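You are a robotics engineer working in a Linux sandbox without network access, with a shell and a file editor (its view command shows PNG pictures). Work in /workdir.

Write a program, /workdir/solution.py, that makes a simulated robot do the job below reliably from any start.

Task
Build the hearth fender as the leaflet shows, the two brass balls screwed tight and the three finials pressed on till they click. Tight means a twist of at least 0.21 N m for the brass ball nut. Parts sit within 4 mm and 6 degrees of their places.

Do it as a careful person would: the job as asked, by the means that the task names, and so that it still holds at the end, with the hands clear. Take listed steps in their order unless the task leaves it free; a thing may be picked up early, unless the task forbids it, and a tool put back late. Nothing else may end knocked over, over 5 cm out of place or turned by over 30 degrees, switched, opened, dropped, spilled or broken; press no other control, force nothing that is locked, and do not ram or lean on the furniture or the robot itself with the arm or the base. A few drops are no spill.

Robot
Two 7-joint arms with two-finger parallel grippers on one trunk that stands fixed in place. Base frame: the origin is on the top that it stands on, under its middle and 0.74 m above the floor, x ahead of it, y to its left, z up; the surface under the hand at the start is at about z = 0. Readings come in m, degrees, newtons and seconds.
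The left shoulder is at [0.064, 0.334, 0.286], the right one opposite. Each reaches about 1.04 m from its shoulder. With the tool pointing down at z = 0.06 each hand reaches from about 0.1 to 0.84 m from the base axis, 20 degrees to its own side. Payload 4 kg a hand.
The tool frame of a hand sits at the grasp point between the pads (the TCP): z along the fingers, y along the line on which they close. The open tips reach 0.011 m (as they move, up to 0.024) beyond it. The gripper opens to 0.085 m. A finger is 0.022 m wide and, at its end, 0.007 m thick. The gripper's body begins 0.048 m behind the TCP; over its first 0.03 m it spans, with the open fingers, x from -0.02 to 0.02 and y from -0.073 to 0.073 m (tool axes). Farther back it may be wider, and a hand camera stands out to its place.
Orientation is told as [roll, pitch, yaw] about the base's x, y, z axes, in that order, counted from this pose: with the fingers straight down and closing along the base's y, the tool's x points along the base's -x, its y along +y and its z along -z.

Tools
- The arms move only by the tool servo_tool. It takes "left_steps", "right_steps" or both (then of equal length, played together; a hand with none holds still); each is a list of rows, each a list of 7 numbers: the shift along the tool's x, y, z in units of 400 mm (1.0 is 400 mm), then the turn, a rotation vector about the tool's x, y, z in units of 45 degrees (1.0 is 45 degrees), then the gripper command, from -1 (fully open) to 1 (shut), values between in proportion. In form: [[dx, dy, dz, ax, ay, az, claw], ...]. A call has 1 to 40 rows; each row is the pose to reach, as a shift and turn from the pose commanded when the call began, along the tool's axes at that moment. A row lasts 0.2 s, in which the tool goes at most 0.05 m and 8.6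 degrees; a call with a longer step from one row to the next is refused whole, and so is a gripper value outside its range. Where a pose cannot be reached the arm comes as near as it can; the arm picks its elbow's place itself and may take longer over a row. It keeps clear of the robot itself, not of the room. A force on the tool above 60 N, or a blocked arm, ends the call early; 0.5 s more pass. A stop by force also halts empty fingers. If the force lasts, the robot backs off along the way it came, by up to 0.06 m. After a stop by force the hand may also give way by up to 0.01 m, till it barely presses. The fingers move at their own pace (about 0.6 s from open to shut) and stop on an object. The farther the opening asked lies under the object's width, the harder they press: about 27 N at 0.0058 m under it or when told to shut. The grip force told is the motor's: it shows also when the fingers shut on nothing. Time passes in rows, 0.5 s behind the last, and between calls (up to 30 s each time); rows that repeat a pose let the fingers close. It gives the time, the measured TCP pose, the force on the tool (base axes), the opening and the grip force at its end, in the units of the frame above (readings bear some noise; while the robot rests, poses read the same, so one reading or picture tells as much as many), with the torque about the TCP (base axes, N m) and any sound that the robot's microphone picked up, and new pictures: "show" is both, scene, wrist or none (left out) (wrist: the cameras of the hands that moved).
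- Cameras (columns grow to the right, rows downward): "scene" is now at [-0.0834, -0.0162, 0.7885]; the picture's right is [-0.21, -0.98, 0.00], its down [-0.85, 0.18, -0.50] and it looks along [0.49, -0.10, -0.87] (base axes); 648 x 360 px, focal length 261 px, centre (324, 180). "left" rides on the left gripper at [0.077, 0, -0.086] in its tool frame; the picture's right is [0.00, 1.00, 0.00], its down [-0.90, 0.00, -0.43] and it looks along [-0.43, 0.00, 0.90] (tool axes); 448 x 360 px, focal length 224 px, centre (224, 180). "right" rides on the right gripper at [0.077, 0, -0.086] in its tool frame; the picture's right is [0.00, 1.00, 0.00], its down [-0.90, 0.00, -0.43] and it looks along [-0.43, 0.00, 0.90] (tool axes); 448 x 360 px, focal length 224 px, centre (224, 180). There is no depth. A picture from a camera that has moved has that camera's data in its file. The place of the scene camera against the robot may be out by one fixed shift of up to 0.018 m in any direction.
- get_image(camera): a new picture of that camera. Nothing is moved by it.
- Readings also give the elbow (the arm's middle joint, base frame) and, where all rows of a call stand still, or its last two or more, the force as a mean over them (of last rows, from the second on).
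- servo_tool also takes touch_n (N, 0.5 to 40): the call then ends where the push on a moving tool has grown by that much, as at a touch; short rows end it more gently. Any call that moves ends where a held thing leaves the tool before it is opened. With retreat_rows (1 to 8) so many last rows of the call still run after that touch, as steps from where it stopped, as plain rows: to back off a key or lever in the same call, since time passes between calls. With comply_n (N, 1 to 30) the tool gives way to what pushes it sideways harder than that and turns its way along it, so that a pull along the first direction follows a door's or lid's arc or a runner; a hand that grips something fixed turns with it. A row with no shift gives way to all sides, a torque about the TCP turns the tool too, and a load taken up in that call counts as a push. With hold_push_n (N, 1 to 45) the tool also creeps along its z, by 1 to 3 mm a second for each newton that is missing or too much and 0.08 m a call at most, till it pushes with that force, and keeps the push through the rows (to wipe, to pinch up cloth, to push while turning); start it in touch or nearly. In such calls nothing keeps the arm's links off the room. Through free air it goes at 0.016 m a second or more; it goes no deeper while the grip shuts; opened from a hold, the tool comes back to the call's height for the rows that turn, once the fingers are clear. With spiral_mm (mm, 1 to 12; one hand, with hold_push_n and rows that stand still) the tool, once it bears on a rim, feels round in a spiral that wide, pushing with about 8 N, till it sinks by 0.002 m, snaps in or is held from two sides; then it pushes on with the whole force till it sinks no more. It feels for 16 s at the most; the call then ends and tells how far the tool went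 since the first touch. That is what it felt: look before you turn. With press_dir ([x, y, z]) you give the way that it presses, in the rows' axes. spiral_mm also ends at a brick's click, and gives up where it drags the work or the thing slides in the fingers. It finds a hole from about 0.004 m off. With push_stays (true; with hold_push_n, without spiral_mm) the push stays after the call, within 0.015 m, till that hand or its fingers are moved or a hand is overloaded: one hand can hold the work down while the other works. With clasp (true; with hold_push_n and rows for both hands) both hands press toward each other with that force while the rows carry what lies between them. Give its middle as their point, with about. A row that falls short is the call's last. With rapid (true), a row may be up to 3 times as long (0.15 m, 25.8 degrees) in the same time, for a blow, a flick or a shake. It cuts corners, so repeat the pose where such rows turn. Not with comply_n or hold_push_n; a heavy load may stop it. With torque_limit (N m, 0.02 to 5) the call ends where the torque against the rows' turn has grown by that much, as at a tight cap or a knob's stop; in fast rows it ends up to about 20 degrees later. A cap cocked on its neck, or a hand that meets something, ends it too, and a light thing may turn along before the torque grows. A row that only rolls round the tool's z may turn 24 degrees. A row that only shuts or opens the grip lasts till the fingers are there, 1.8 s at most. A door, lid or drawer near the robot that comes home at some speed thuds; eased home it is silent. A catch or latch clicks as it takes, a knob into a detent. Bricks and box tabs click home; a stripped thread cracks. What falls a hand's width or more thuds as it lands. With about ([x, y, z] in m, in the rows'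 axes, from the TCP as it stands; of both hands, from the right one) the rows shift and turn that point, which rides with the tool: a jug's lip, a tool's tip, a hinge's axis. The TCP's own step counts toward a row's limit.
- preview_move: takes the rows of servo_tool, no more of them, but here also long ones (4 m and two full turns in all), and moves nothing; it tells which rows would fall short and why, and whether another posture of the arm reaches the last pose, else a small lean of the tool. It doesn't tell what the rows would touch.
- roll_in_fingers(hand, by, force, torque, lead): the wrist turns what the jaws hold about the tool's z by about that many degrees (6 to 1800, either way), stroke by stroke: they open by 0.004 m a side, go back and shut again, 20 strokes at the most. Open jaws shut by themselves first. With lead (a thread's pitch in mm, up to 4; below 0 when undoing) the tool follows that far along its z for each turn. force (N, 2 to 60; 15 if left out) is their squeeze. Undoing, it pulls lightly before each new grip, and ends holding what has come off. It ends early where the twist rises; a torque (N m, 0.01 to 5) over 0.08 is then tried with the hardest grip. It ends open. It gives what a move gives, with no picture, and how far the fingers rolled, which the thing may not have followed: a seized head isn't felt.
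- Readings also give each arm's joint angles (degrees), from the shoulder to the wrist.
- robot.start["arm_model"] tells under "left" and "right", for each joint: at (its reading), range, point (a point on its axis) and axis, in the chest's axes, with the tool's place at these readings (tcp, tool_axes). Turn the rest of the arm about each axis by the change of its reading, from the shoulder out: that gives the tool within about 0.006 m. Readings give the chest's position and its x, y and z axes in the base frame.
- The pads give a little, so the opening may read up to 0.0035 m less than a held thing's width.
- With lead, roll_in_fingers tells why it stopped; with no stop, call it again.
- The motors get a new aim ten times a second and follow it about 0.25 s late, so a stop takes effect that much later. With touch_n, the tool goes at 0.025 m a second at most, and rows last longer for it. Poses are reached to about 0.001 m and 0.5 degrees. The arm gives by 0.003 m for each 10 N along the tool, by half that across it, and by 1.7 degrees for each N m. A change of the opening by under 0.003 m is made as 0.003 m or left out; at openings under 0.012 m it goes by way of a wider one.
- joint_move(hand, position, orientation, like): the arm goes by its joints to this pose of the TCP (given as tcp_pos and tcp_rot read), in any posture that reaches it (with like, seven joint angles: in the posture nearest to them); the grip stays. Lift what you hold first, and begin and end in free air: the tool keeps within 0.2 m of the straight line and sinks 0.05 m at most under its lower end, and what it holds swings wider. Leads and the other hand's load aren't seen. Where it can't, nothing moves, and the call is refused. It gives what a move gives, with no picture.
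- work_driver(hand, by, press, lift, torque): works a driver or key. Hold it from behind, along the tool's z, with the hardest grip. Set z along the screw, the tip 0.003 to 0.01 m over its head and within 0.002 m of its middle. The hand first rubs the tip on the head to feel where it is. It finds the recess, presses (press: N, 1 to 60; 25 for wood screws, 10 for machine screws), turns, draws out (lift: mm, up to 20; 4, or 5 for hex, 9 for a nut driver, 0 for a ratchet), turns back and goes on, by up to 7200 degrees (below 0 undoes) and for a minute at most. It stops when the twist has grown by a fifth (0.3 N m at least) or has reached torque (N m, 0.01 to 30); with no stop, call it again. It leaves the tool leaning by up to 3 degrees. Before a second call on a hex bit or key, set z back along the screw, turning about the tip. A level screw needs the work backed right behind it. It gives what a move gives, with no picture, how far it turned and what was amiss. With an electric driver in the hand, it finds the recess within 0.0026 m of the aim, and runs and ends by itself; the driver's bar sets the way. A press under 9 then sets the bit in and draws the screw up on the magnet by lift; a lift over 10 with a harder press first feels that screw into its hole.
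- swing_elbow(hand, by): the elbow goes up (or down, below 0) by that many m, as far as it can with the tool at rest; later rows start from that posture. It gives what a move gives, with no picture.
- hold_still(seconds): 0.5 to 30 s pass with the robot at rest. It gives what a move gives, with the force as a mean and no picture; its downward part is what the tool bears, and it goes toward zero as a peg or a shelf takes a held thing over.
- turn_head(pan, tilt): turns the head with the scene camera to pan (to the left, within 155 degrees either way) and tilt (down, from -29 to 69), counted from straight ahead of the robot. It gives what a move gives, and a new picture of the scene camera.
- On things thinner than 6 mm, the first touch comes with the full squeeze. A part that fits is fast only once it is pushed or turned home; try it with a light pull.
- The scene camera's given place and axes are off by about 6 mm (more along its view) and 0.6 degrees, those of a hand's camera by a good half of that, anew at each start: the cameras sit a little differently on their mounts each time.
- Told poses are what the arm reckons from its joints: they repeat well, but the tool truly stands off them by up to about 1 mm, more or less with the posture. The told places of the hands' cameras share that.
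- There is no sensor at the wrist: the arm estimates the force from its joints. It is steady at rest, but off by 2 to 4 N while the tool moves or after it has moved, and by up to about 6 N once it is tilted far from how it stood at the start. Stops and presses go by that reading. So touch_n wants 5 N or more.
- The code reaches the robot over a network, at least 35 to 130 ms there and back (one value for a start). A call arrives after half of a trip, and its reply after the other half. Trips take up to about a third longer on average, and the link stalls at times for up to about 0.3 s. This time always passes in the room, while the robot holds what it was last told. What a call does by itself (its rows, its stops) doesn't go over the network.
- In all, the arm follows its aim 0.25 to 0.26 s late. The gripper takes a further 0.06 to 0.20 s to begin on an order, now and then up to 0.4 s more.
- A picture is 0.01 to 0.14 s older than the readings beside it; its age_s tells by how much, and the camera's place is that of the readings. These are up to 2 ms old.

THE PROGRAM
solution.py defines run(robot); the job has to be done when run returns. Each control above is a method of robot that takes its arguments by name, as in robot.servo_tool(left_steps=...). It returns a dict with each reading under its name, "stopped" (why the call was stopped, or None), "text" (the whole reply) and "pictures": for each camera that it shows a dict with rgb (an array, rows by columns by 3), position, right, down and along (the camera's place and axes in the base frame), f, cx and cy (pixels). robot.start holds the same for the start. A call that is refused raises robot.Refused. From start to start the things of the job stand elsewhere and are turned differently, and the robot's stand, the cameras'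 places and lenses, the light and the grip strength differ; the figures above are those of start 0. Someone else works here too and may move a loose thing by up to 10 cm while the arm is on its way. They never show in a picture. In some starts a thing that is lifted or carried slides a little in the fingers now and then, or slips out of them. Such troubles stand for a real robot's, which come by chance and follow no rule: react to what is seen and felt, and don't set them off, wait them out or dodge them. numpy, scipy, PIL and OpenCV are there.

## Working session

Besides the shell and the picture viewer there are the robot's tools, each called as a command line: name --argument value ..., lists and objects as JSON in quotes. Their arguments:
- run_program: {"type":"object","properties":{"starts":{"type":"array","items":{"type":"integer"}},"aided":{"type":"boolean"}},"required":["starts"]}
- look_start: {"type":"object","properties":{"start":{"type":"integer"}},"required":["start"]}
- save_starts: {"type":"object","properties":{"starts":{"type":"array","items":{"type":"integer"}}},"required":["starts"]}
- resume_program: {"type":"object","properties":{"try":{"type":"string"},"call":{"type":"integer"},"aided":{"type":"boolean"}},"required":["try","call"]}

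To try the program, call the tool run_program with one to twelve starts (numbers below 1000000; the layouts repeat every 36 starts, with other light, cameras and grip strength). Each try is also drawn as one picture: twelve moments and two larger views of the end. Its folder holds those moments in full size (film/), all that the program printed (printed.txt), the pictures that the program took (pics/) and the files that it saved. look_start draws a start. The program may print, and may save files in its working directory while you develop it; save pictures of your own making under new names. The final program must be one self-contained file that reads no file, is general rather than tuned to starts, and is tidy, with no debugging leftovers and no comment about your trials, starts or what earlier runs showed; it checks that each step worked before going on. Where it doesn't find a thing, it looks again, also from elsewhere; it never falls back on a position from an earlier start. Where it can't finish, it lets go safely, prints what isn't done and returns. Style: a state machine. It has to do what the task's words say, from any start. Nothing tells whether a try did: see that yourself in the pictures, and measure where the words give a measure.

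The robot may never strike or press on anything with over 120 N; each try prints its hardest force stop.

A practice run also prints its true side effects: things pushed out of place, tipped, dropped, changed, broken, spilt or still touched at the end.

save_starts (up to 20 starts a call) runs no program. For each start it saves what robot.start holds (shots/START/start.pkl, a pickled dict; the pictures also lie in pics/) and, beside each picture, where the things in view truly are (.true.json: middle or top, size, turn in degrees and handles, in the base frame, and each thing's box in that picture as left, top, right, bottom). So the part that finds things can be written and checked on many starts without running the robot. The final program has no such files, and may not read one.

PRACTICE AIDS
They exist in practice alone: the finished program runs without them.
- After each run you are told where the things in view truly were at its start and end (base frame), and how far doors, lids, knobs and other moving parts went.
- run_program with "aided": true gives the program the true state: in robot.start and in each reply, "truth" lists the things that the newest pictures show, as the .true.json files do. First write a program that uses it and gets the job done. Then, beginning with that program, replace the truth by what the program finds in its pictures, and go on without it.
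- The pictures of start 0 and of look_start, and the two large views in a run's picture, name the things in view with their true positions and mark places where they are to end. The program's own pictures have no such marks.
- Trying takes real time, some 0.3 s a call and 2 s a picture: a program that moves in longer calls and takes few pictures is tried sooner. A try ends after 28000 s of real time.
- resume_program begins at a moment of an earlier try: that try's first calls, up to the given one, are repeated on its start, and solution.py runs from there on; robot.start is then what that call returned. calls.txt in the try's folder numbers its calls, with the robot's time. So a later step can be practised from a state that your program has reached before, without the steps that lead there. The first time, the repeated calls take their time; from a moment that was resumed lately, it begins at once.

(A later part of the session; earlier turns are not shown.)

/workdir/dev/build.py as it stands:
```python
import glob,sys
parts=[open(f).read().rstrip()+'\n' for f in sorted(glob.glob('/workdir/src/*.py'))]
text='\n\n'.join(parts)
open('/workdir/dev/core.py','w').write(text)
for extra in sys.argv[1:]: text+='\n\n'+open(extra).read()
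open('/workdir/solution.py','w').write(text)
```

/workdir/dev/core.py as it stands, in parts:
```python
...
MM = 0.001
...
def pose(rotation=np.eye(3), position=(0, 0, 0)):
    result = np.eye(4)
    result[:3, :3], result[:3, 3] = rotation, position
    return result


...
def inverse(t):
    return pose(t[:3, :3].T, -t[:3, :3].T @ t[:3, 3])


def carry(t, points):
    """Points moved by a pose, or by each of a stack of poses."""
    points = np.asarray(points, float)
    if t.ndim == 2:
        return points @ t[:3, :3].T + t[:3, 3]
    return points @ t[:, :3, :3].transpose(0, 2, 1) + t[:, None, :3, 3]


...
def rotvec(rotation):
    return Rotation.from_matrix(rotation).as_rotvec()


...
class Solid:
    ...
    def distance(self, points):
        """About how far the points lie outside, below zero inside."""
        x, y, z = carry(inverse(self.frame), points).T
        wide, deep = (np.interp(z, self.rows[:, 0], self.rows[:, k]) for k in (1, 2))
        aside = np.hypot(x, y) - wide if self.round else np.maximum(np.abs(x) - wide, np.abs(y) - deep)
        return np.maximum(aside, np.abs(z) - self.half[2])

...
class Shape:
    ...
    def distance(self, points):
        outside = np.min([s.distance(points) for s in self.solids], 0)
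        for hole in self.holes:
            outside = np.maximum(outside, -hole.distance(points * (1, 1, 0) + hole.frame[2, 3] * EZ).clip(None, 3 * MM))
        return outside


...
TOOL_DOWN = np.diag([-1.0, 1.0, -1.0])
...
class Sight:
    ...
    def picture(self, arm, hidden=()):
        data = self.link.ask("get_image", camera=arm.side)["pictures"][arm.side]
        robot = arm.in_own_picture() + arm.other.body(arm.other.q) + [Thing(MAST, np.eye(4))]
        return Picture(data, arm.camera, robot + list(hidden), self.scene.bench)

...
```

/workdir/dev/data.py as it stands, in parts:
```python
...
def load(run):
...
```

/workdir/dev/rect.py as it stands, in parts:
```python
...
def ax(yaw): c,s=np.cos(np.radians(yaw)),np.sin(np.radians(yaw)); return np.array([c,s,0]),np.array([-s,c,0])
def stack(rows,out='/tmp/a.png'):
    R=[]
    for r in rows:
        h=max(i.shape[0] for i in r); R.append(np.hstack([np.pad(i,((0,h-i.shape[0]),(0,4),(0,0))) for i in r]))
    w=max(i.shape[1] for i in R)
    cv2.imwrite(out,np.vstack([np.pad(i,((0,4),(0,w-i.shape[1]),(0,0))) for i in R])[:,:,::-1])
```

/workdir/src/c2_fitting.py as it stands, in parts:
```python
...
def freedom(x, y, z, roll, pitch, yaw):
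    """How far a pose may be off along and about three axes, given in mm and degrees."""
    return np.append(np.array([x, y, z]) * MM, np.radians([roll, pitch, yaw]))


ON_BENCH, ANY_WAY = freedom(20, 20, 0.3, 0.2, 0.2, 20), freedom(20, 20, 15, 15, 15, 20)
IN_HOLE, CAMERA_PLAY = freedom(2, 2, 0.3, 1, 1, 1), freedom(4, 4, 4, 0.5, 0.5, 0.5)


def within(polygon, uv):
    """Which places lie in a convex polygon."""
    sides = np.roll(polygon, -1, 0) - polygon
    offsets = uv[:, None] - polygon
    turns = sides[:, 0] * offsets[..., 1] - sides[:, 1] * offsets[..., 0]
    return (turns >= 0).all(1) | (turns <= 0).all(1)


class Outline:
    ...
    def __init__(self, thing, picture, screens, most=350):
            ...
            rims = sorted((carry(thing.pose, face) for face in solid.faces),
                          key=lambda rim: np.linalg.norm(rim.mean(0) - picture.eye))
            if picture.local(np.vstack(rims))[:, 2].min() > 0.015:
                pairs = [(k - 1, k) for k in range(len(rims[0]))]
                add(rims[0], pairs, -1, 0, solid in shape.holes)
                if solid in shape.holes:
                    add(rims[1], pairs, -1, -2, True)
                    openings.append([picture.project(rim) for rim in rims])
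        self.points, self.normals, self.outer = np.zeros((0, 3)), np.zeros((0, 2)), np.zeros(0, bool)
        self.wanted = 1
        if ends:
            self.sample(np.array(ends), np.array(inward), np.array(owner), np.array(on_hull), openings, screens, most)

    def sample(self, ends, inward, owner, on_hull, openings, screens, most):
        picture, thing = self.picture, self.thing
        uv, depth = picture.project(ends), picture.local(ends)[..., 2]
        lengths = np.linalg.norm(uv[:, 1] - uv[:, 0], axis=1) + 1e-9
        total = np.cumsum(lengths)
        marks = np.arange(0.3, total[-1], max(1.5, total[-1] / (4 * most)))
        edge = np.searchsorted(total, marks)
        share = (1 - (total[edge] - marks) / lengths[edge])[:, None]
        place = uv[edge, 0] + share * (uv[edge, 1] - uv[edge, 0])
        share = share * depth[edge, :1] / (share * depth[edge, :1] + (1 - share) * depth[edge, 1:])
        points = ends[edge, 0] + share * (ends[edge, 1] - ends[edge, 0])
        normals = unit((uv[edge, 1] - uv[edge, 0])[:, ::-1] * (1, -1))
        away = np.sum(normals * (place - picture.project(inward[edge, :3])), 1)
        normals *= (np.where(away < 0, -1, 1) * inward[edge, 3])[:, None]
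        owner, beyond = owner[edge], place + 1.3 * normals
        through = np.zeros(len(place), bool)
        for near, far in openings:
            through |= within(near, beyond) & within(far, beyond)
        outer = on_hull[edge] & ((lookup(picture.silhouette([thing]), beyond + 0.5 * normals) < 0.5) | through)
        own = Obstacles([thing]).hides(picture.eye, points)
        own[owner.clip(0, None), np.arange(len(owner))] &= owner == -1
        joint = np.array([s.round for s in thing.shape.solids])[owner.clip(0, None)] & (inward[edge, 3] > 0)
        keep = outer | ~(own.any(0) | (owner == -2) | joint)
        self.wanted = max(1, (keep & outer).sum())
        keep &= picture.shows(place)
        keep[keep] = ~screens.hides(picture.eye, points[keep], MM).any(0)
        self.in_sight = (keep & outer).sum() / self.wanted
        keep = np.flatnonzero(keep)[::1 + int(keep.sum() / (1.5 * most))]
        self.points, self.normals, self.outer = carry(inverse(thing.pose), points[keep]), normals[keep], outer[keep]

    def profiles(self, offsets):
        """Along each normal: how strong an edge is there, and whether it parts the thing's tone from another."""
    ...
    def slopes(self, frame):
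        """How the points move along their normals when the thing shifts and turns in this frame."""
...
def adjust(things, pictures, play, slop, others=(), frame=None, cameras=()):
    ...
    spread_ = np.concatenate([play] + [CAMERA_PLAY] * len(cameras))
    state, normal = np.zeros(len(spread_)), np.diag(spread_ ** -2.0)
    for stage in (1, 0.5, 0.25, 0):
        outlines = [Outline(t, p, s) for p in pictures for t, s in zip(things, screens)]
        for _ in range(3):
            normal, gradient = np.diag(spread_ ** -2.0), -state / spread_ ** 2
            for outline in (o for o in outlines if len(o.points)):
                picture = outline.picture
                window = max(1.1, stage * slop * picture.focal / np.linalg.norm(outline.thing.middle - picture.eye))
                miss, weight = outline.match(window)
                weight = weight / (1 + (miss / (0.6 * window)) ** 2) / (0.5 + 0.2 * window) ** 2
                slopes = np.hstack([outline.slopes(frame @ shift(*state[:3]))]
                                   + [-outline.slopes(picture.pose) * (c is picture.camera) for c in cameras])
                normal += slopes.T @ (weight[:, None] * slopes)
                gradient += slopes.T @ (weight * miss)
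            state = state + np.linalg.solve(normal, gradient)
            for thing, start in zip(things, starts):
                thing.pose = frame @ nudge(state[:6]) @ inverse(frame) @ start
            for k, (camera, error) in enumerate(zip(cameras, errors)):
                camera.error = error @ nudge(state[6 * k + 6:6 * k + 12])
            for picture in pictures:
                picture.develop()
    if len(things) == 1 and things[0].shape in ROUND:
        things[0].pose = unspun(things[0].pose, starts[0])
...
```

View /workdir/runs/014_start0/film.png

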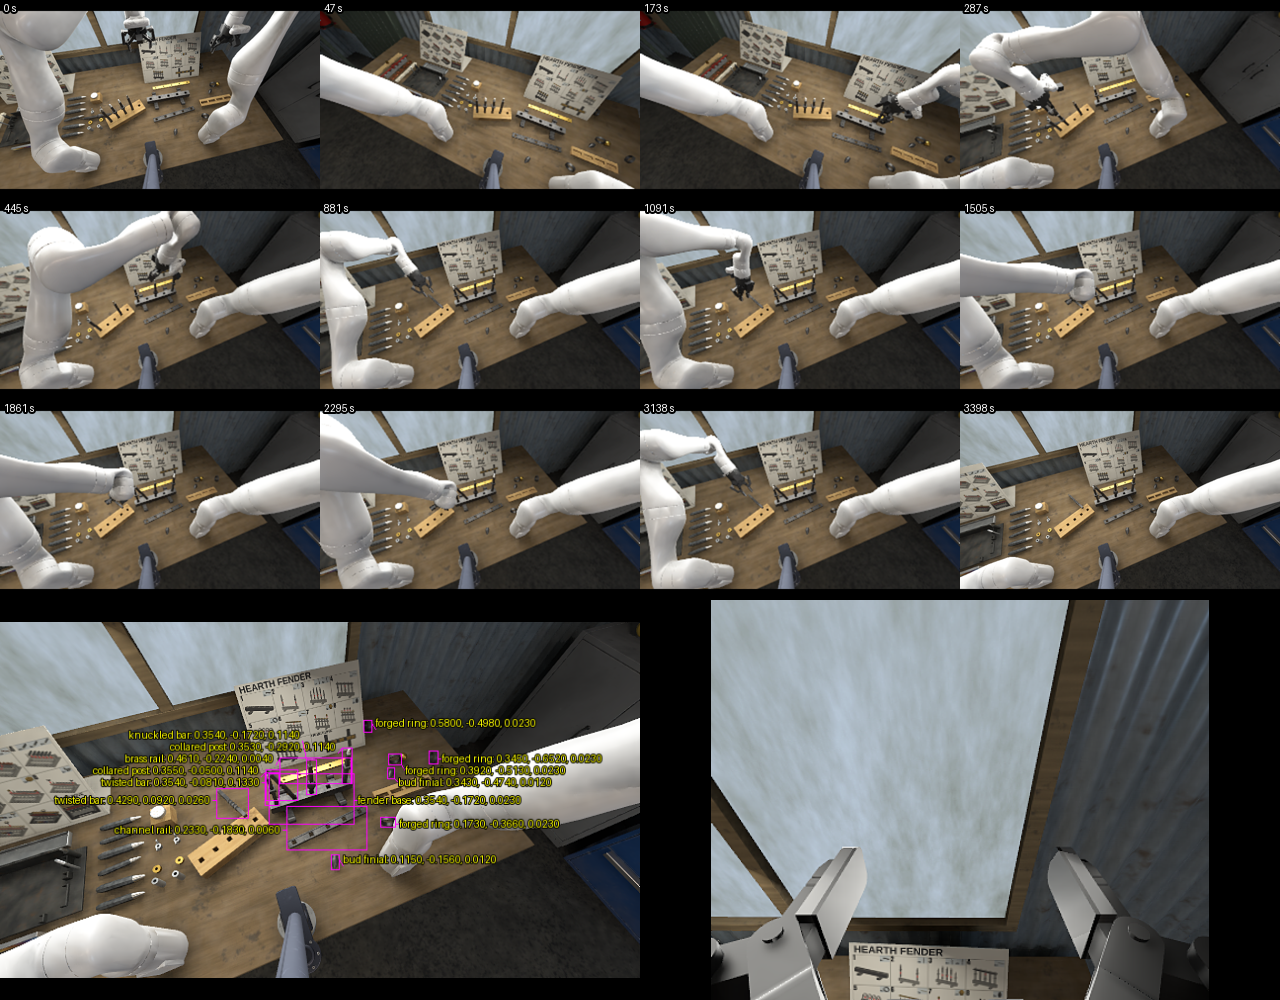

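```bash
cd /workdir/runs/014_start0 && ls ov | head -80 | tr '\n' ' '; echo; grep -n "pic\|^==\|load\|fender" log.txt | sed -n 40,130p | cut -c1-130 | head -5; cat > /workdir/dev/ov.py <<'E'
import sys,glob,cv2,numpy as np
# usage: ov.py run cols scale [x0 y0 x1 y1] -- names
a=sys.argv; k=a.index('--'); run=glob.glob('/workdir/runs/%s*'%a[1])[0]; cols=int(a[2]); sc=float(a[3]); crop=list(map(int,a[4:k]))
T=[]
for n in a[k+1:]:
    for f in sorted(glob.glob(run+'/ov/%s*.jpg'%n)):
        im=cv2.imread(f)
        if crop: im=im[crop[1]:crop[3],crop[0]:crop[2]]
        im=cv2.resize(im,None,fx=sc,fy=sc,interpolation=cv2.INTER_AREA if sc<1 else cv2.INTER_CUBIC); cv2.putText(im,f.split('/')[-1][:-4],(4,16),0,0.55,(0,255,255),2); T.append(im)
h,w=T[0].shape[:2]; W=np.zeros((h*-(-len(T)//cols),w*cols,3),np.uint8)
for i,t in enumerate(T): W[i//cols*h:i//cols*h+h,i%cols*w:i%cols*w+w]=t
cv2.imwrite('/tmp/a.png',W)
E
```

```text
0091_pre.jpg 0096_load.jpg 0101_fender.jpg 0101_load.jpg 0104_fender.jpg 0104_load.jpg 0111_sits.jpg 0116_pre.jpg 0121_load.jpg 0126_fender.jpg 0126_load.jpg 0129_fender.jpg 0129_load.jpg 0136_sits.jpg 0143_pre.jpg 0149_load.jpg 0154_load.jpg 0164_pre.jpg 0169_load.jpg 0175_fender.jpg 0175_load.jpg 0178_fender.jpg 0178_load.jpg 0186_sits.jpg 0190_sits.jpg 0200_pre.jpg 0205_load.jpg 0210_fender.jpg 0210_load.jpg 0213_fender.jpg 0213_load.jpg 0220_fender.jpg 0220_load.jpg 0227_fender.jpg 0227_load.jpg 0232_fender.jpg 0232_load.jpg 0235_fender.jpg 0235_load.jpg 0242_sits.jpg 0247_pre.jpg 0252_load.jpg 0256_fender.jpg 0256_load.jpg 0259_fender.jpg 0259_load.jpg 0264_fender.jpg 0264_load.jpg 0268_fender.jpg 0268_load.jpg 0271_fender.jpg 0271_load.jpg 0276_fender.jpg 0276_load.jpg 0283_fender.jpg 0283_load.jpg 0286_fender.jpg 0286_load.jpg 0294_fender.jpg 0294_load.jpg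 0302_fender.jpg 0302_load.jpg 0315_load.jpg 0325_pre.jpg 0344_pre.jpg 0348_pre.jpg 0353_pre.jpg 0358_pre.jpg 0363_pre.jpg 0368_pre.jpg 0373_pre.jpg 0378_pre.jpg 0383_pre.jpg 0388_pre.jpg 0393_pre.jpg 0398_pre.jpg 0403_pre.jpg 0408_pre.jpg 0413_pre.jpg 0418_pre.jpg 
107:== choose cpu 64 real 302
109:== approach cpu 64 real 302
114:  #91 pic right
116:== grip cpu 64 real 308
120:== lift cpu 64 real 313
```

```bash
cd /workdir && python3 dev/ov.py 014 3 0.6 100 60 800 720 -- 0101_load 0129_load 0178_load 0205_load 0210_load 0213_load 0252_load 0256_load 0259_load
```

```text
(no output)
```

View /tmp/a.png

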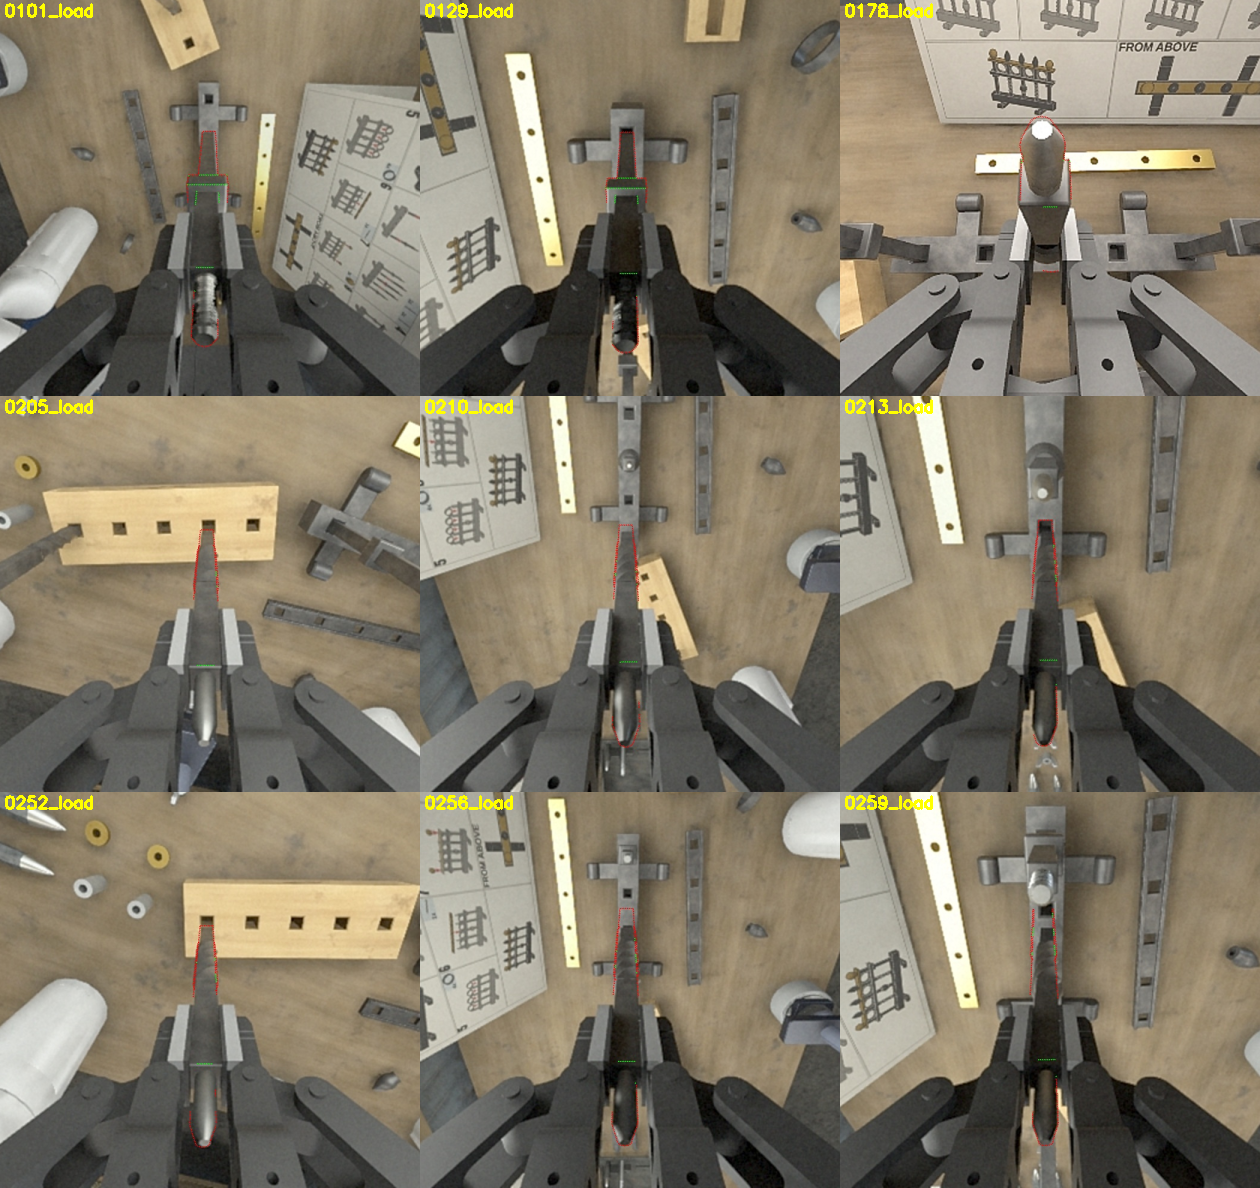

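```bash
cd /workdir/runs/014_start0 && awk '/== put_aside/{f=1} f' log.txt | grep -v "^  #" | grep -v "^    " | head -40 | cut -c1-200; free -m; python3 - <<'E'
import pickle
f=open('rec.pkl','rb'); s=pickle.load(f); n=0
while n<101:
    c,k,r=pickle.load(f); n+=1
print(c,k,r.keys()); print(r['truth'][1]); print(len(r['truth']))
E
du -sh . rec.pkl pics film; df -h /workdir | tail -1
```

```text
== put_aside cpu 79 real 883
== bring cpu 79 real 883
  put lean 29 cost 0.6
== set_down cpu 79 real 892
  load 0.52 mid [-10.7, -1.6, 7.2] rot [0.2, -6.6, -0.8] err [5.4, -10.9, -9.1]
== release cpu 79 real 898
== verify cpu 79 real 903
== choose cpu 79 real 904
  move twisted bar [0.321, 0.042, 0.107] z[0.0, 0.0, 1.0] 0.71 right to slot 4 cost 0.2 grip [-0.0, -0.0, 0.165] lean 0 open 0.036000000000000004
== approach cpu 79 real 904
  pre twisted bar [0.321, 0.043, 0.107] z[-0.0, 0.0, 1.0] 0.71 support [0.6, 158.0] moved [0.8, 0.8, 0.0] [0.1, -0.3, -0.2] err [1.5, -0.5, -31.5] [-0.08, 0.0, -0.1]
== grip cpu 80 real 909
!! SETBACK the fingers met something at the twisted bar
== recover cpu 80 real 912
== choose cpu 85 real 937
  move twisted bar [0.424, 0.088, 0.026] z[-0.88, -0.43, 0.2] 0.73 left to slot 4 cost 4.6 grip [-0.008, 0.0, 0.126] lean 44 open 0.036000000000000004
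== approach cpu 86 real 938
  pre twisted bar [0.418, 0.089, 0.025] z[-0.89, -0.41, 0.2] 0.77 support [0.59, 480.0] moved [1.1, -0.8, 4.5] [1.4, -0.0, -0.4] err [-10.6, -3.4, -0.6] [-0.03, 0.0, -0.06]
== choose cpu 87 real 954
  move twisted bar [0.418, 0.089, 0.025] z[-0.89, -0.41, 0.2] 0.77 left to slot 4 cost 4.6 grip [-0.008, 0.0, 0.126] lean 44 open 0.036000000000000004
== approach cpu 88 real 955
  pre twisted bar [0.417, 0.088, 0.025] z[0.89, 0.41, 0.2] 0.75 support [0.49, 365.0] moved [38.4, 0.2, 190.7] [176.1, -0.0, -35.4] err [-12.1, -3.6, -0.6] [-0.03, 0.0, -0.03]
== choose cpu 88 real 958
  move twisted bar [0.417, 0.088, 0.025] z[0.89, 0.41, 0.2] 0.75 left to slot 4 cost 4.5 grip [-0.008, 0.0, 0.126] lean 44 open 0.036000000000000004
== approach cpu 89 real 958
  pre twisted bar [0.41, 0.083, 0.025] z[-0.89, -0.41, 0.2] 0.89 support [0.62, 310.0] moved [36.7, -1.7, 180.9] [176.2, -0.1, -35.6] err [-18.9, -9.0, -0.7] [-0.04, 0.0, -0.09]
== choose cpu 89 real 965
  move twisted bar [0.41, 0.083, 0.025] z[-0.89, -0.41, 0.2] 0.89 left to [0.326, 0.029, 0.008] cost 3.9 grip [-0.009, -0.0, 0.124] lean 34 open 0.036000000000000004
== approach cpu 93 real 969
  pre twisted bar [0.408, 0.085, 0.025] z[0.89, 0.41, 0.2] 0.82 support [0.51, 368.0] moved [38.6, -3.1, 190.0] [-175.8, -0.0, 35.7] err [-20.6, -7.5, -0.7] [-0.04, 0.0, -0.04]
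== choose cpu 93 real 978
  move twisted bar [0.408, 0.085, 0.025] z[0.89, 0.41, 0.2] 0.82 left to slot 4 cost 4.5 grip [-0.008, 0.0, 0.126] lean 44 open 0.036000000000000004
== approach cpu 94 real 979
  pre twisted bar [0.406, 0.082, 0.025] z[-0.89, -0.41, 0.2] 0.91 support [0.66, 323.0] moved [37.8, -1.1, 186.0] [176.1, -0.0, -35.8] err [-22.9, -10.3, -0.7] [-0.04, 0.0, -0.09]
== choose cpu 95 real 986
  move twisted bar [0.406, 0.082, 0.025] z[-0.89, -0.41, 0.2] 0.91 left to [0.291, 0.118, 0.008] cost 4.0 grip [-0.011, 0.0, 0.123] lean 23 open 0.036000000000000004
== approach cpu 99 real 990
  pre twisted bar [0.401, 0.081, 0.025] z[0.89, 0.41, 0.2] 0.86 support [0.49, 356.0] moved [39.5, -1.1, 193.8] [-176.3, -0.0, 35.9] err [-27.6, -11.4, -0.7] [-0.03, 0.0, -0.04]
== choose cpu 99 real 999
  move twisted bar [0.401, 0.081, 0.025] z[0.89, 0.41, 0.2] 0.86 left to slot 4 cost 4.4 grip [-0.008, 0.0, 0.126] lean 44 open 0.036000000000000004
               total        used        free      shared  buff/cache   available
Mem:            3984         305        3580          13         321        3678
Swap:              0           0           0
get_image {'camera': 'right'} dict_keys(['stopped', 'text', 'taken', 'truth', 'pictures'])
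{'name': 'collared post', 'centre': [0.272, 0.162, 0.106], 'size': [0.022, 0.022, 0.196], 'yaw': -68.0, 'tilt': 0, 'foot_top_z': [0.008, 0.204]}
15
351M	.
/dev/vda        252G  2.3G   79G   3% /
```

```bash
cd /workdir/runs/014_start0 && sed -n '/== choose cpu 64/,/== choose cpu 65 real 411/p' log.txt | grep "^  #" | cut -c1-210 | head -48; sed -n '/== insert cpu 71/,/== release/p' log.txt | cut -c1-330
```

```text
  #86 servo r t237 [0.2225, -0.1619, 0.1665] [0.0, -18.5, -60.1] F [1.5, 0.3, 0.2] g 0.0364  
  #87 joint r t240 [0.3058, -0.0752, 0.2865] [0.2, -18.1, -60.5] F [1.9, 2.2, -0.7] g 0.0364  
  #88 joint r t241 [0.2914, 0.1184, 0.2427] [-0.1, -0.2, -69.1] F [1.1, -0.2, -1.8] g 0.0364  
  #89 servo r t242 [0.2914, 0.1183, 0.2429] [-0.1, -0.2, -69.2] F [1.0, -0.2, -1.9] g 0.0364  
  #91 pic right
  #92 servo r t244 [0.2907, 0.1165, 0.2179] [-0.1, -0.2, -68.7] F [0.8, 1.3, -0.2] g 0.0364  
  #93 servo r t246 [0.2908, 0.1166, 0.1735] [-0.1, -0.2, -68.2] F [0.2, -0.1, -0.4] g 0.0364 {'touch_n': 10} 
  #94 servo r t247 [0.2908, 0.1166, 0.1736] [-0.1, -0.2, -68.2] F [0.3, -0.1, -0.1] g 0.012  
  #95 servo r t251 [0.2912, 0.1169, 0.243] [-0.1, -0.2, -68.2] F [1.6, -0.2, -2.9] g 0.012 {'touch_n': 18} 
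  #96 pic right
  #97 joint r t254 [0.2913, 0.1168, 0.3933] [-0.1, -0.2, -68.2] F [1.9, 0.5, -1.6] g 0.012  
  #98 joint r t255 [0.355, -0.051, 0.41] [-0.1, -0.7, -90.9] F [0.6, 0.8, -1.7] g 0.012  
  #99 servo r t256 [0.3555, -0.0497, 0.4099] [-0.3, -1.2, -90.3] F [0.3, 1.0, -1.9] g 0.012  
  #101 pic right
  #102 servo r t257 [0.3549, -0.0519, 0.4095] [-0.1, -0.7, -90.8] F [1.9, 0.1, -2.0] g 0.012  
  #103 servo r t265 [0.3544, -0.0529, 0.2247] [-0.9, -1.1, -90.8] F [1.2, 0.2, -4.0] g 0.012 {'touch_n': 10} 
  #104 pic right
  #105 servo r t266 [0.3551, -0.0536, 0.225] [0.0, -0.3, -90.8] F [0.3, -0.4, -3.8] g 0.012  
  #106 servo r t267 [0.3555, -0.0534, 0.2146] [-0.6, -0.2, -90.8] F [0.4, -0.6, -1.4] g 0.012 {'touch_n': 8} 
  #107 servo r t268 [0.3557, -0.0533, 0.2137] [-0.1, -0.4, -90.8] F [0.6, -0.8, -2.1] g 0.012 {'touch_n': 8} 
  #108 servo r t271 [0.356, -0.0525, 0.1818] [-0.1, -0.4, -90.8] F [1.0, 0.0, -1.4] g 0.012 {'touch_n': 8} stopped in row 13 (right hand): TOUCH
  #109 servo r t273 [0.3556, -0.0533, 0.1818] [-0.1, -0.4, -90.8] F [0.6, 1.0, 1.3] g 0.0276  
  #110 servo r t276 [0.3554, -0.0524, 0.2519] [-0.1, -0.4, -90.8] F [1.8, 1.2, -0.9] g 0.0276 {'touch_n': 15} 
  #111 pic right
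  #112 servo r t277 [0.3553, -0.0524, 0.2517] [-0.1, -0.4, -90.8] F [1.8, 1.2, -0.9] g 0.0356  
  #113 joint r t287 [0.2721, 0.1614, 0.2425] [-0.3, 0.2, 111.3] F [1.7, -0.4, -0.8] g 0.0356  
  #114 servo r t288 [0.2739, 0.1619, 0.2433] [-0.2, 0.2, 111.3] F [0.7, -0.5, -0.9] g 0.0356  
  #116 pic right
  #117 servo r t289 [0.2729, 0.1634, 0.2176] [0.1, -0.1, 111.3] F [1.4, 0.2, -0.2] g 0.0356  
  #118 servo r t292 [0.2726, 0.162, 0.1725] [0.2, -0.1, 111.8] F [0.4, 0.5, 0.6] g 0.0356 {'touch_n': 10} 
  #119 servo r t293 [0.2727, 0.162, 0.1726] [0.1, -0.1, 111.8] F [0.5, 0.5, 0.8] g 0.012  
  #120 servo r t297 [0.2726, 0.1614, 0.2434] [0.1, -0.1, 111.8] F [0.6, 0.1, -3.7] g 0.012 {'touch_n': 18} 
  #121 pic right
  #122 joint r t300 [0.4019, -0.0801, 0.4167] [0.4, -0.8, 100.3] F [1.4, 0.6, -1.9] g 0.012  
  #123 joint r t302 [0.3522, -0.2984, 0.4101] [-0.2, -1.5, 89.1] F [2.6, -0.2, -2.8] g 0.012  
  #124 servo r t303 [0.3519, -0.2981, 0.4098] [-0.2, -1.5, 89.1] F [3.0, -0.9, -3.3] g 0.012  
  #126 pic right
  #127 servo r t304 [0.3523, -0.2933, 0.4088] [0.0, -1.0, 89.6] F [3.6, 0.0, -2.1] g 0.012  
  #128 servo r t312 [0.3523, -0.2936, 0.2245] [-0.1, -0.9, 89.2] F [1.2, -0.1, -1.7] g 0.012 {'touch_n': 10} 
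  #129 pic right
  #130 servo r t313 [0.3519, -0.2944, 0.2244] [-0.4, -1.7, 88.8] F [1.1, 0.8, -2.3] g 0.012  
  #131 servo r t314 [0.3524, -0.2935, 0.2151] [0.1, -1.8, 89.2] F [1.5, 0.3, -2.3] g 0.012 {'touch_n': 8} 
  #132 servo r t315 [0.3529, -0.295, 0.2143] [0.1, -1.8, 89.2] F [0.8, 1.1, -2.1] g 0.012 {'touch_n': 8} 
  #133 servo r t318 [0.3527, -0.2941, 0.1806] [-0.4, -1.6, 89.2] F [1.7, 1.9, -1.8] g 0.012 {'touch_n': 8} stopped in row 13 (right hand): TOUCH
  #134 servo r t320 [0.3527, -0.2941, 0.1806] [-0.4, -1.6, 89.2] F [1.7, 1.7, 0.7] g 0.0276  
  #135 servo r t323 [0.3518, -0.2952, 0.2503] [-0.4, -1.6, 89.2] F [1.6, 1.2, 0.3] g 0.0276 {'touch_n': 15} 
  #136 pic right
  #1479 joint l t3076 [0.3989, 0.1376, 0.1404] [-26.3, 6.0, -147.5] F [0.5, -1.0, 1.4] g 0.036  
== insert cpu 71 real 487
  #179 servo l t400 [0.3413, -0.1708, 0.1839] [-0.9, 47.6, 178.4] F [-0.7, -1.3, -3.3] g 0.012  
  #180 servo l t402 [0.3421, -0.1704, 0.1703] [-1.5, 47.7, 177.9] F [0.1, -2.1, -3.6] g 0.012 {'touch_n': 8} 
  #181 servo l t403 [0.341, -0.1706, 0.1683] [-1.4, 47.7, 178.0] F [-0.4, -3.3, -4.3] g 0.012 {'touch_n': 8} 
  #182 servo l t404 [0.342, -0.1704, 0.1639] [-1.7, 47.1, 177.8] F [-1.7, -2.4, -2.3] g 0.012 {'touch_n': 8} stopped in row 4 (left hand): TOUCH
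  #183 servo l t418 [0.3405, -0.174, 0.1327] [-1.7, 47.8, 178.4] F [-1.1, -1.8, 1.9] g 0.012 {'hold_push_n': 10, 'spiral_mm': 4} the left tool went since the first touch: [-0.0007, -0.0027, -0.0309] / stopped in row 3 (left hand): it sank and bears again, or is held from two sides; the commanded pose is now the measured one
  height -4.8
== release cpu 71 real 509
```

```bash
cd /workdir && python3 dev/ov.py 014 3 0.48 0 0 896 720 -- 0242_sits 0315_load 0325_pre 0344_pre 0348_pre 0353_pre
```

```text
(no output)
```

View /tmp/a.png

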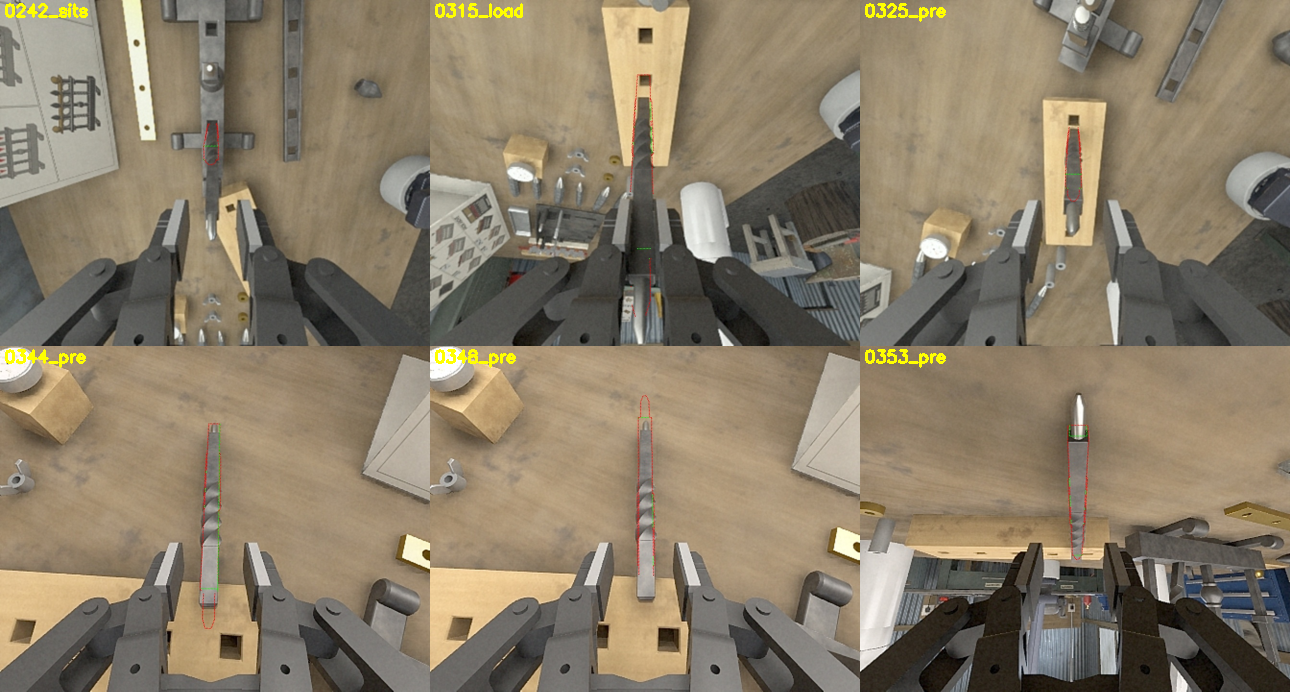

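```bash
cd /workdir && cat > dev/recs.py <<'E'
import sys; sys.path[:0]=['/workdir/dev']
import pickle,glob,gzip
from core import *
def rundir(run): return sorted(glob.glob('/workdir/runs/%s*'%run))[0]
def calls(run):
    f=open(rundir(run)+'/rec.pkl','rb'); yield (0,'start',{},pickle.load(f)); n=0
    while True:
        try: c,k,r=pickle.load(f)
        except Exception: return
        n+=1; yield n,c,k,r
def tool_of(r,side):
    return pose(Rotation.from_euler("xyz",r[side+"_tcp_rot"],degrees=True).as_matrix()@TOOL_DOWN,r[side+"_tcp_pos"])
E
cat > /tmp/w/cmd.py <<'E'
import sys; sys.path[:0]=['/workdir/dev']
from recs import *
cmd={}; last={}; pairs=[]; 
for n,c,k,r in calls('014'):
    if isinstance(r,str) or n>345: continue
    if c=='joint_move':
        s=k['hand']; cmd[s]=pose(Rotation.from_euler("xyz",k['orientation'],degrees=True).as_matrix()@TOOL_DOWN,k['position'])
    elif c=='servo_tool':
        s='left' if 'left_steps' in k else 'right'
        if r['stopped'] or 'hold_push_n' in k or cmd.get(s) is None: cmd[s]=None; last[s]=None; continue
        row=k[s+'_steps'][-1]; cmd[s]=cmd[s]@pose(Rotation.from_rotvec(np.array(row[3:6])*np.pi/4).as_matrix(),np.array(row[:3])*0.4)
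    else: continue
    d=inverse(cmd[s])@tool_of(r,s); e=np.r_[d[:3,3]*1000,np.degrees(rotvec(d[:3,:3]))]
    if 95<n<136: print(n,c[:5],np.round(e,1))
    if c=='servo_tool' and last.get(s) is not None: pairs.append((last[s],e))
    last[s]=e
p=np.array(pairs); print(len(p)); print('rms',np.sqrt((p[:,1]**2).mean(0)).round(2)); print('rms of change',np.sqrt(((p[:,1]-p[:,0])**2).mean(0)).round(2))
E
python3 /tmp/w/cmd.py
```

```text
97 joint [-0.   0.1 -0.4 -0.   0.   0.1]
98 joint [-0.8 -0.3 -0.  -0.   0.2  0.3]
99 servo [-0.3 -0.1 -0.   0.2 -0.2 -0.1]
102 servo [ 0.2 -0.4  0.2 -0.3  0.   0. ]
103 servo [-0.2 -0.2  0.2 -0.  -0.2  0.1]
105 servo [-0.5 -0.5 -0.1 -0.2 -0.1  0. ]
106 servo [-0.5 -0.5  0.4  0.2  0.1  0. ]
107 servo [-0.5 -0.2 -0.2  0.1  0.1 -0. ]
113 joint [ 0.1  1.1  0.4  0.1  0.2 -0.1]
114 servo [ 0.5  0.3 -0.1  0.   0.4 -0.2]
117 servo [-0.3 -0.1  0.1  0.   0.2  0.1]
118 servo [-0.1  0.3  0.4 -0.   0.  -0. ]
119 servo [-0.   0.2  0.3  0.1  0.  -0. ]
120 servo [ 0.5  0.6 -0.5  0.1  0.  -0. ]
122 joint [ 0.7  0.4 -0.1 -0.   0.1  0.1]
123 joint [ 0.3 -0.1 -0.2  0.2 -0.   0.1]
124 servo [ 0.3  0.   0.   0.4 -0.1  0.2]
127 servo [ 0.3  0.1  0.3 -0.  -0.1 -0.2]
128 servo [ 0.2  0.2 -0.1 -0.3 -0.  -0.1]
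130 servo [ 0.5  0.7  0.   0.  -0.   0.3]
131 servo [-0.2  0.6  0.5 -0.1 -0.1  0.2]
132 servo [ 0.6  0.1 -0.2 -0.2 -0.2  0.2]
93
rms [0.33 0.33 0.38 0.15 0.14 0.16]
rms of change [0.31 0.36 0.44 0.18 0.15 0.21]
```

```bash
cd /workdir && python3 - <<'E'
import re
def sub(f,a,b,n=1):
    s=open(f).read(); assert s.count(a)>=1,(f,a); open(f,'w').write(s.replace(a,b) if n==0 else s.replace(a,b,n))
f='src/c2_fitting.py'
sub(f,'''        self.points, self.normals, self.outer = np.zeros((0, 3)), np.zeros((0, 2)), np.zeros(0, bool)
        self.wanted = 1
''','''        self.points, self.normals, self.outer = np.zeros((0, 3)), np.zeros((0, 2)), np.zeros(0, bool)
''')
sub(f,'''        self.wanted = max(1, (keep & outer).sum())
''','''        wanted = max(1, (keep & outer).sum())
''')
sub(f,'''(keep & outer).sum() / self.wanted''','''(keep & outer).sum() / wanted''')
sub(f,'''        self.points, self.normals, self.outer = carry(inverse(thing.pose), points[keep]), normals[keep], outer[keep]
''','''        self.points, self.normals, self.outer = carry(inverse(thing.pose), points[keep]), normals[keep], outer[keep]
        self.rims = (owner[keep, None] == np.unique(owner[keep])) & self.outer[:, None]
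''')
sub(f,'''                normal += slopes.T @ (weight[:, None] * slopes)
                gradient += slopes.T @ (weight * miss)
''','''                # Each solid may look a little fatter or thinner than it is; that tells nothing of its distance.
                rims = outline.rims * weight[:, None]
                pulls = slopes.T @ rims / (rims.sum(0) + (BLUR ** 2 + (SHAPE_ERROR * scale) ** 2) ** -1)
                normal += slopes.T @ (weight[:, None] * slopes) - pulls @ rims.T @ slopes
                gradient += slopes.T @ (weight * miss) - pulls @ rims.T @ miss
''')
sub(f,'''                window = max(1.1, stage * slop * picture.focal / np.linalg.norm(outline.thing.middle - picture.eye))
''','''                scale = picture.focal / np.linalg.norm(outline.thing.middle - picture.eye)
                window = max(1.1, stage * slop * scale)
''')
sub(f,'''def within(''','''BLUR, SHAPE_ERROR = 0.4, 0.3 * MM      # by so many pixels and so much an outline may be off on all sides


def within(''')
s=open(f).read().replace('freedom(4, 4, 4, 0.5, 0.5, 0.5)\n\n\nBLUR','freedom(4, 4, 4, 0.5, 0.5, 0.5)\nBLUR'); open(f,'w').write(s)
E
python3 dev/build.py; sed -n 1,60p /tmp/w/t11.py
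```

```text
import sys,time; sys.path[:0]=['/workdir/dev']
from data import *
import core
for run in map(int,sys.argv[1:]):
    d,pics,cams=load(run); T=[thing_of(t) for t in d['truth']]
    t0=time.process_time(); b=d['bench']; W=pics[2:]
    lo,hi=np.array([-0.1,-0.9]),np.array([1.1,0.7])
    F=Field('iron',W,[],b,lo,hi); known=discover(BASE,1,F,W,[],0.3)
    adjust(known,best_views(known[0],W,9),ON_BENCH,0.005,cameras=[cams['left'],cams['right']])
    for p in W: p.develop()
    core.DEBUG.clear()
    for sh,n in((LEAFLET,1),(RACK,1),(RING_BLOCK,1),(CHANNEL,1),(BRASS,1),(KNUCKLED,1),(NUT,2),(RING,4),(FINIAL,3)):
        F=Field(sh.tone,W,known,b,lo,hi); known+=discover(sh,n,F,W,known,0.6 if sh in PARTS else 0.4)
        if sh is RACK and known[-1].shape is RACK: known+=bars_in_rack(known[-1],W,known)
    print('==',run,'cpu %.1f'%(time.process_time()-t0),[c for n,c in core.DEBUG if n=='hole'])
    for name,c in core.DEBUG:
        if name=='hole': continue
        tr=[np.array(t['centre']) for t in d['truth'] if name in t['name']]
        def f(t):
            e=1000*min(np.linalg.norm(t.middle-x) for x in tr) if tr else 999
            return '%d[%d %d %d]%s'%(100*t.score,100*t.parts[0],100*t.parts[2],100*t.parts[3],'(%d)'%e if e<30 else '(%.2f,%.2f)'%tuple(t.middle[:2]))
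        print('  ',name[-8:].ljust(8),' '.join(f(t) for t in c if t.score>0.25))
    pickle.dump(([(t.shape.name,t.pose) for t in known],{k:c.error for k,c in cams.items()}),open(f'/tmp/w/known{run}.pkl','wb'))
```

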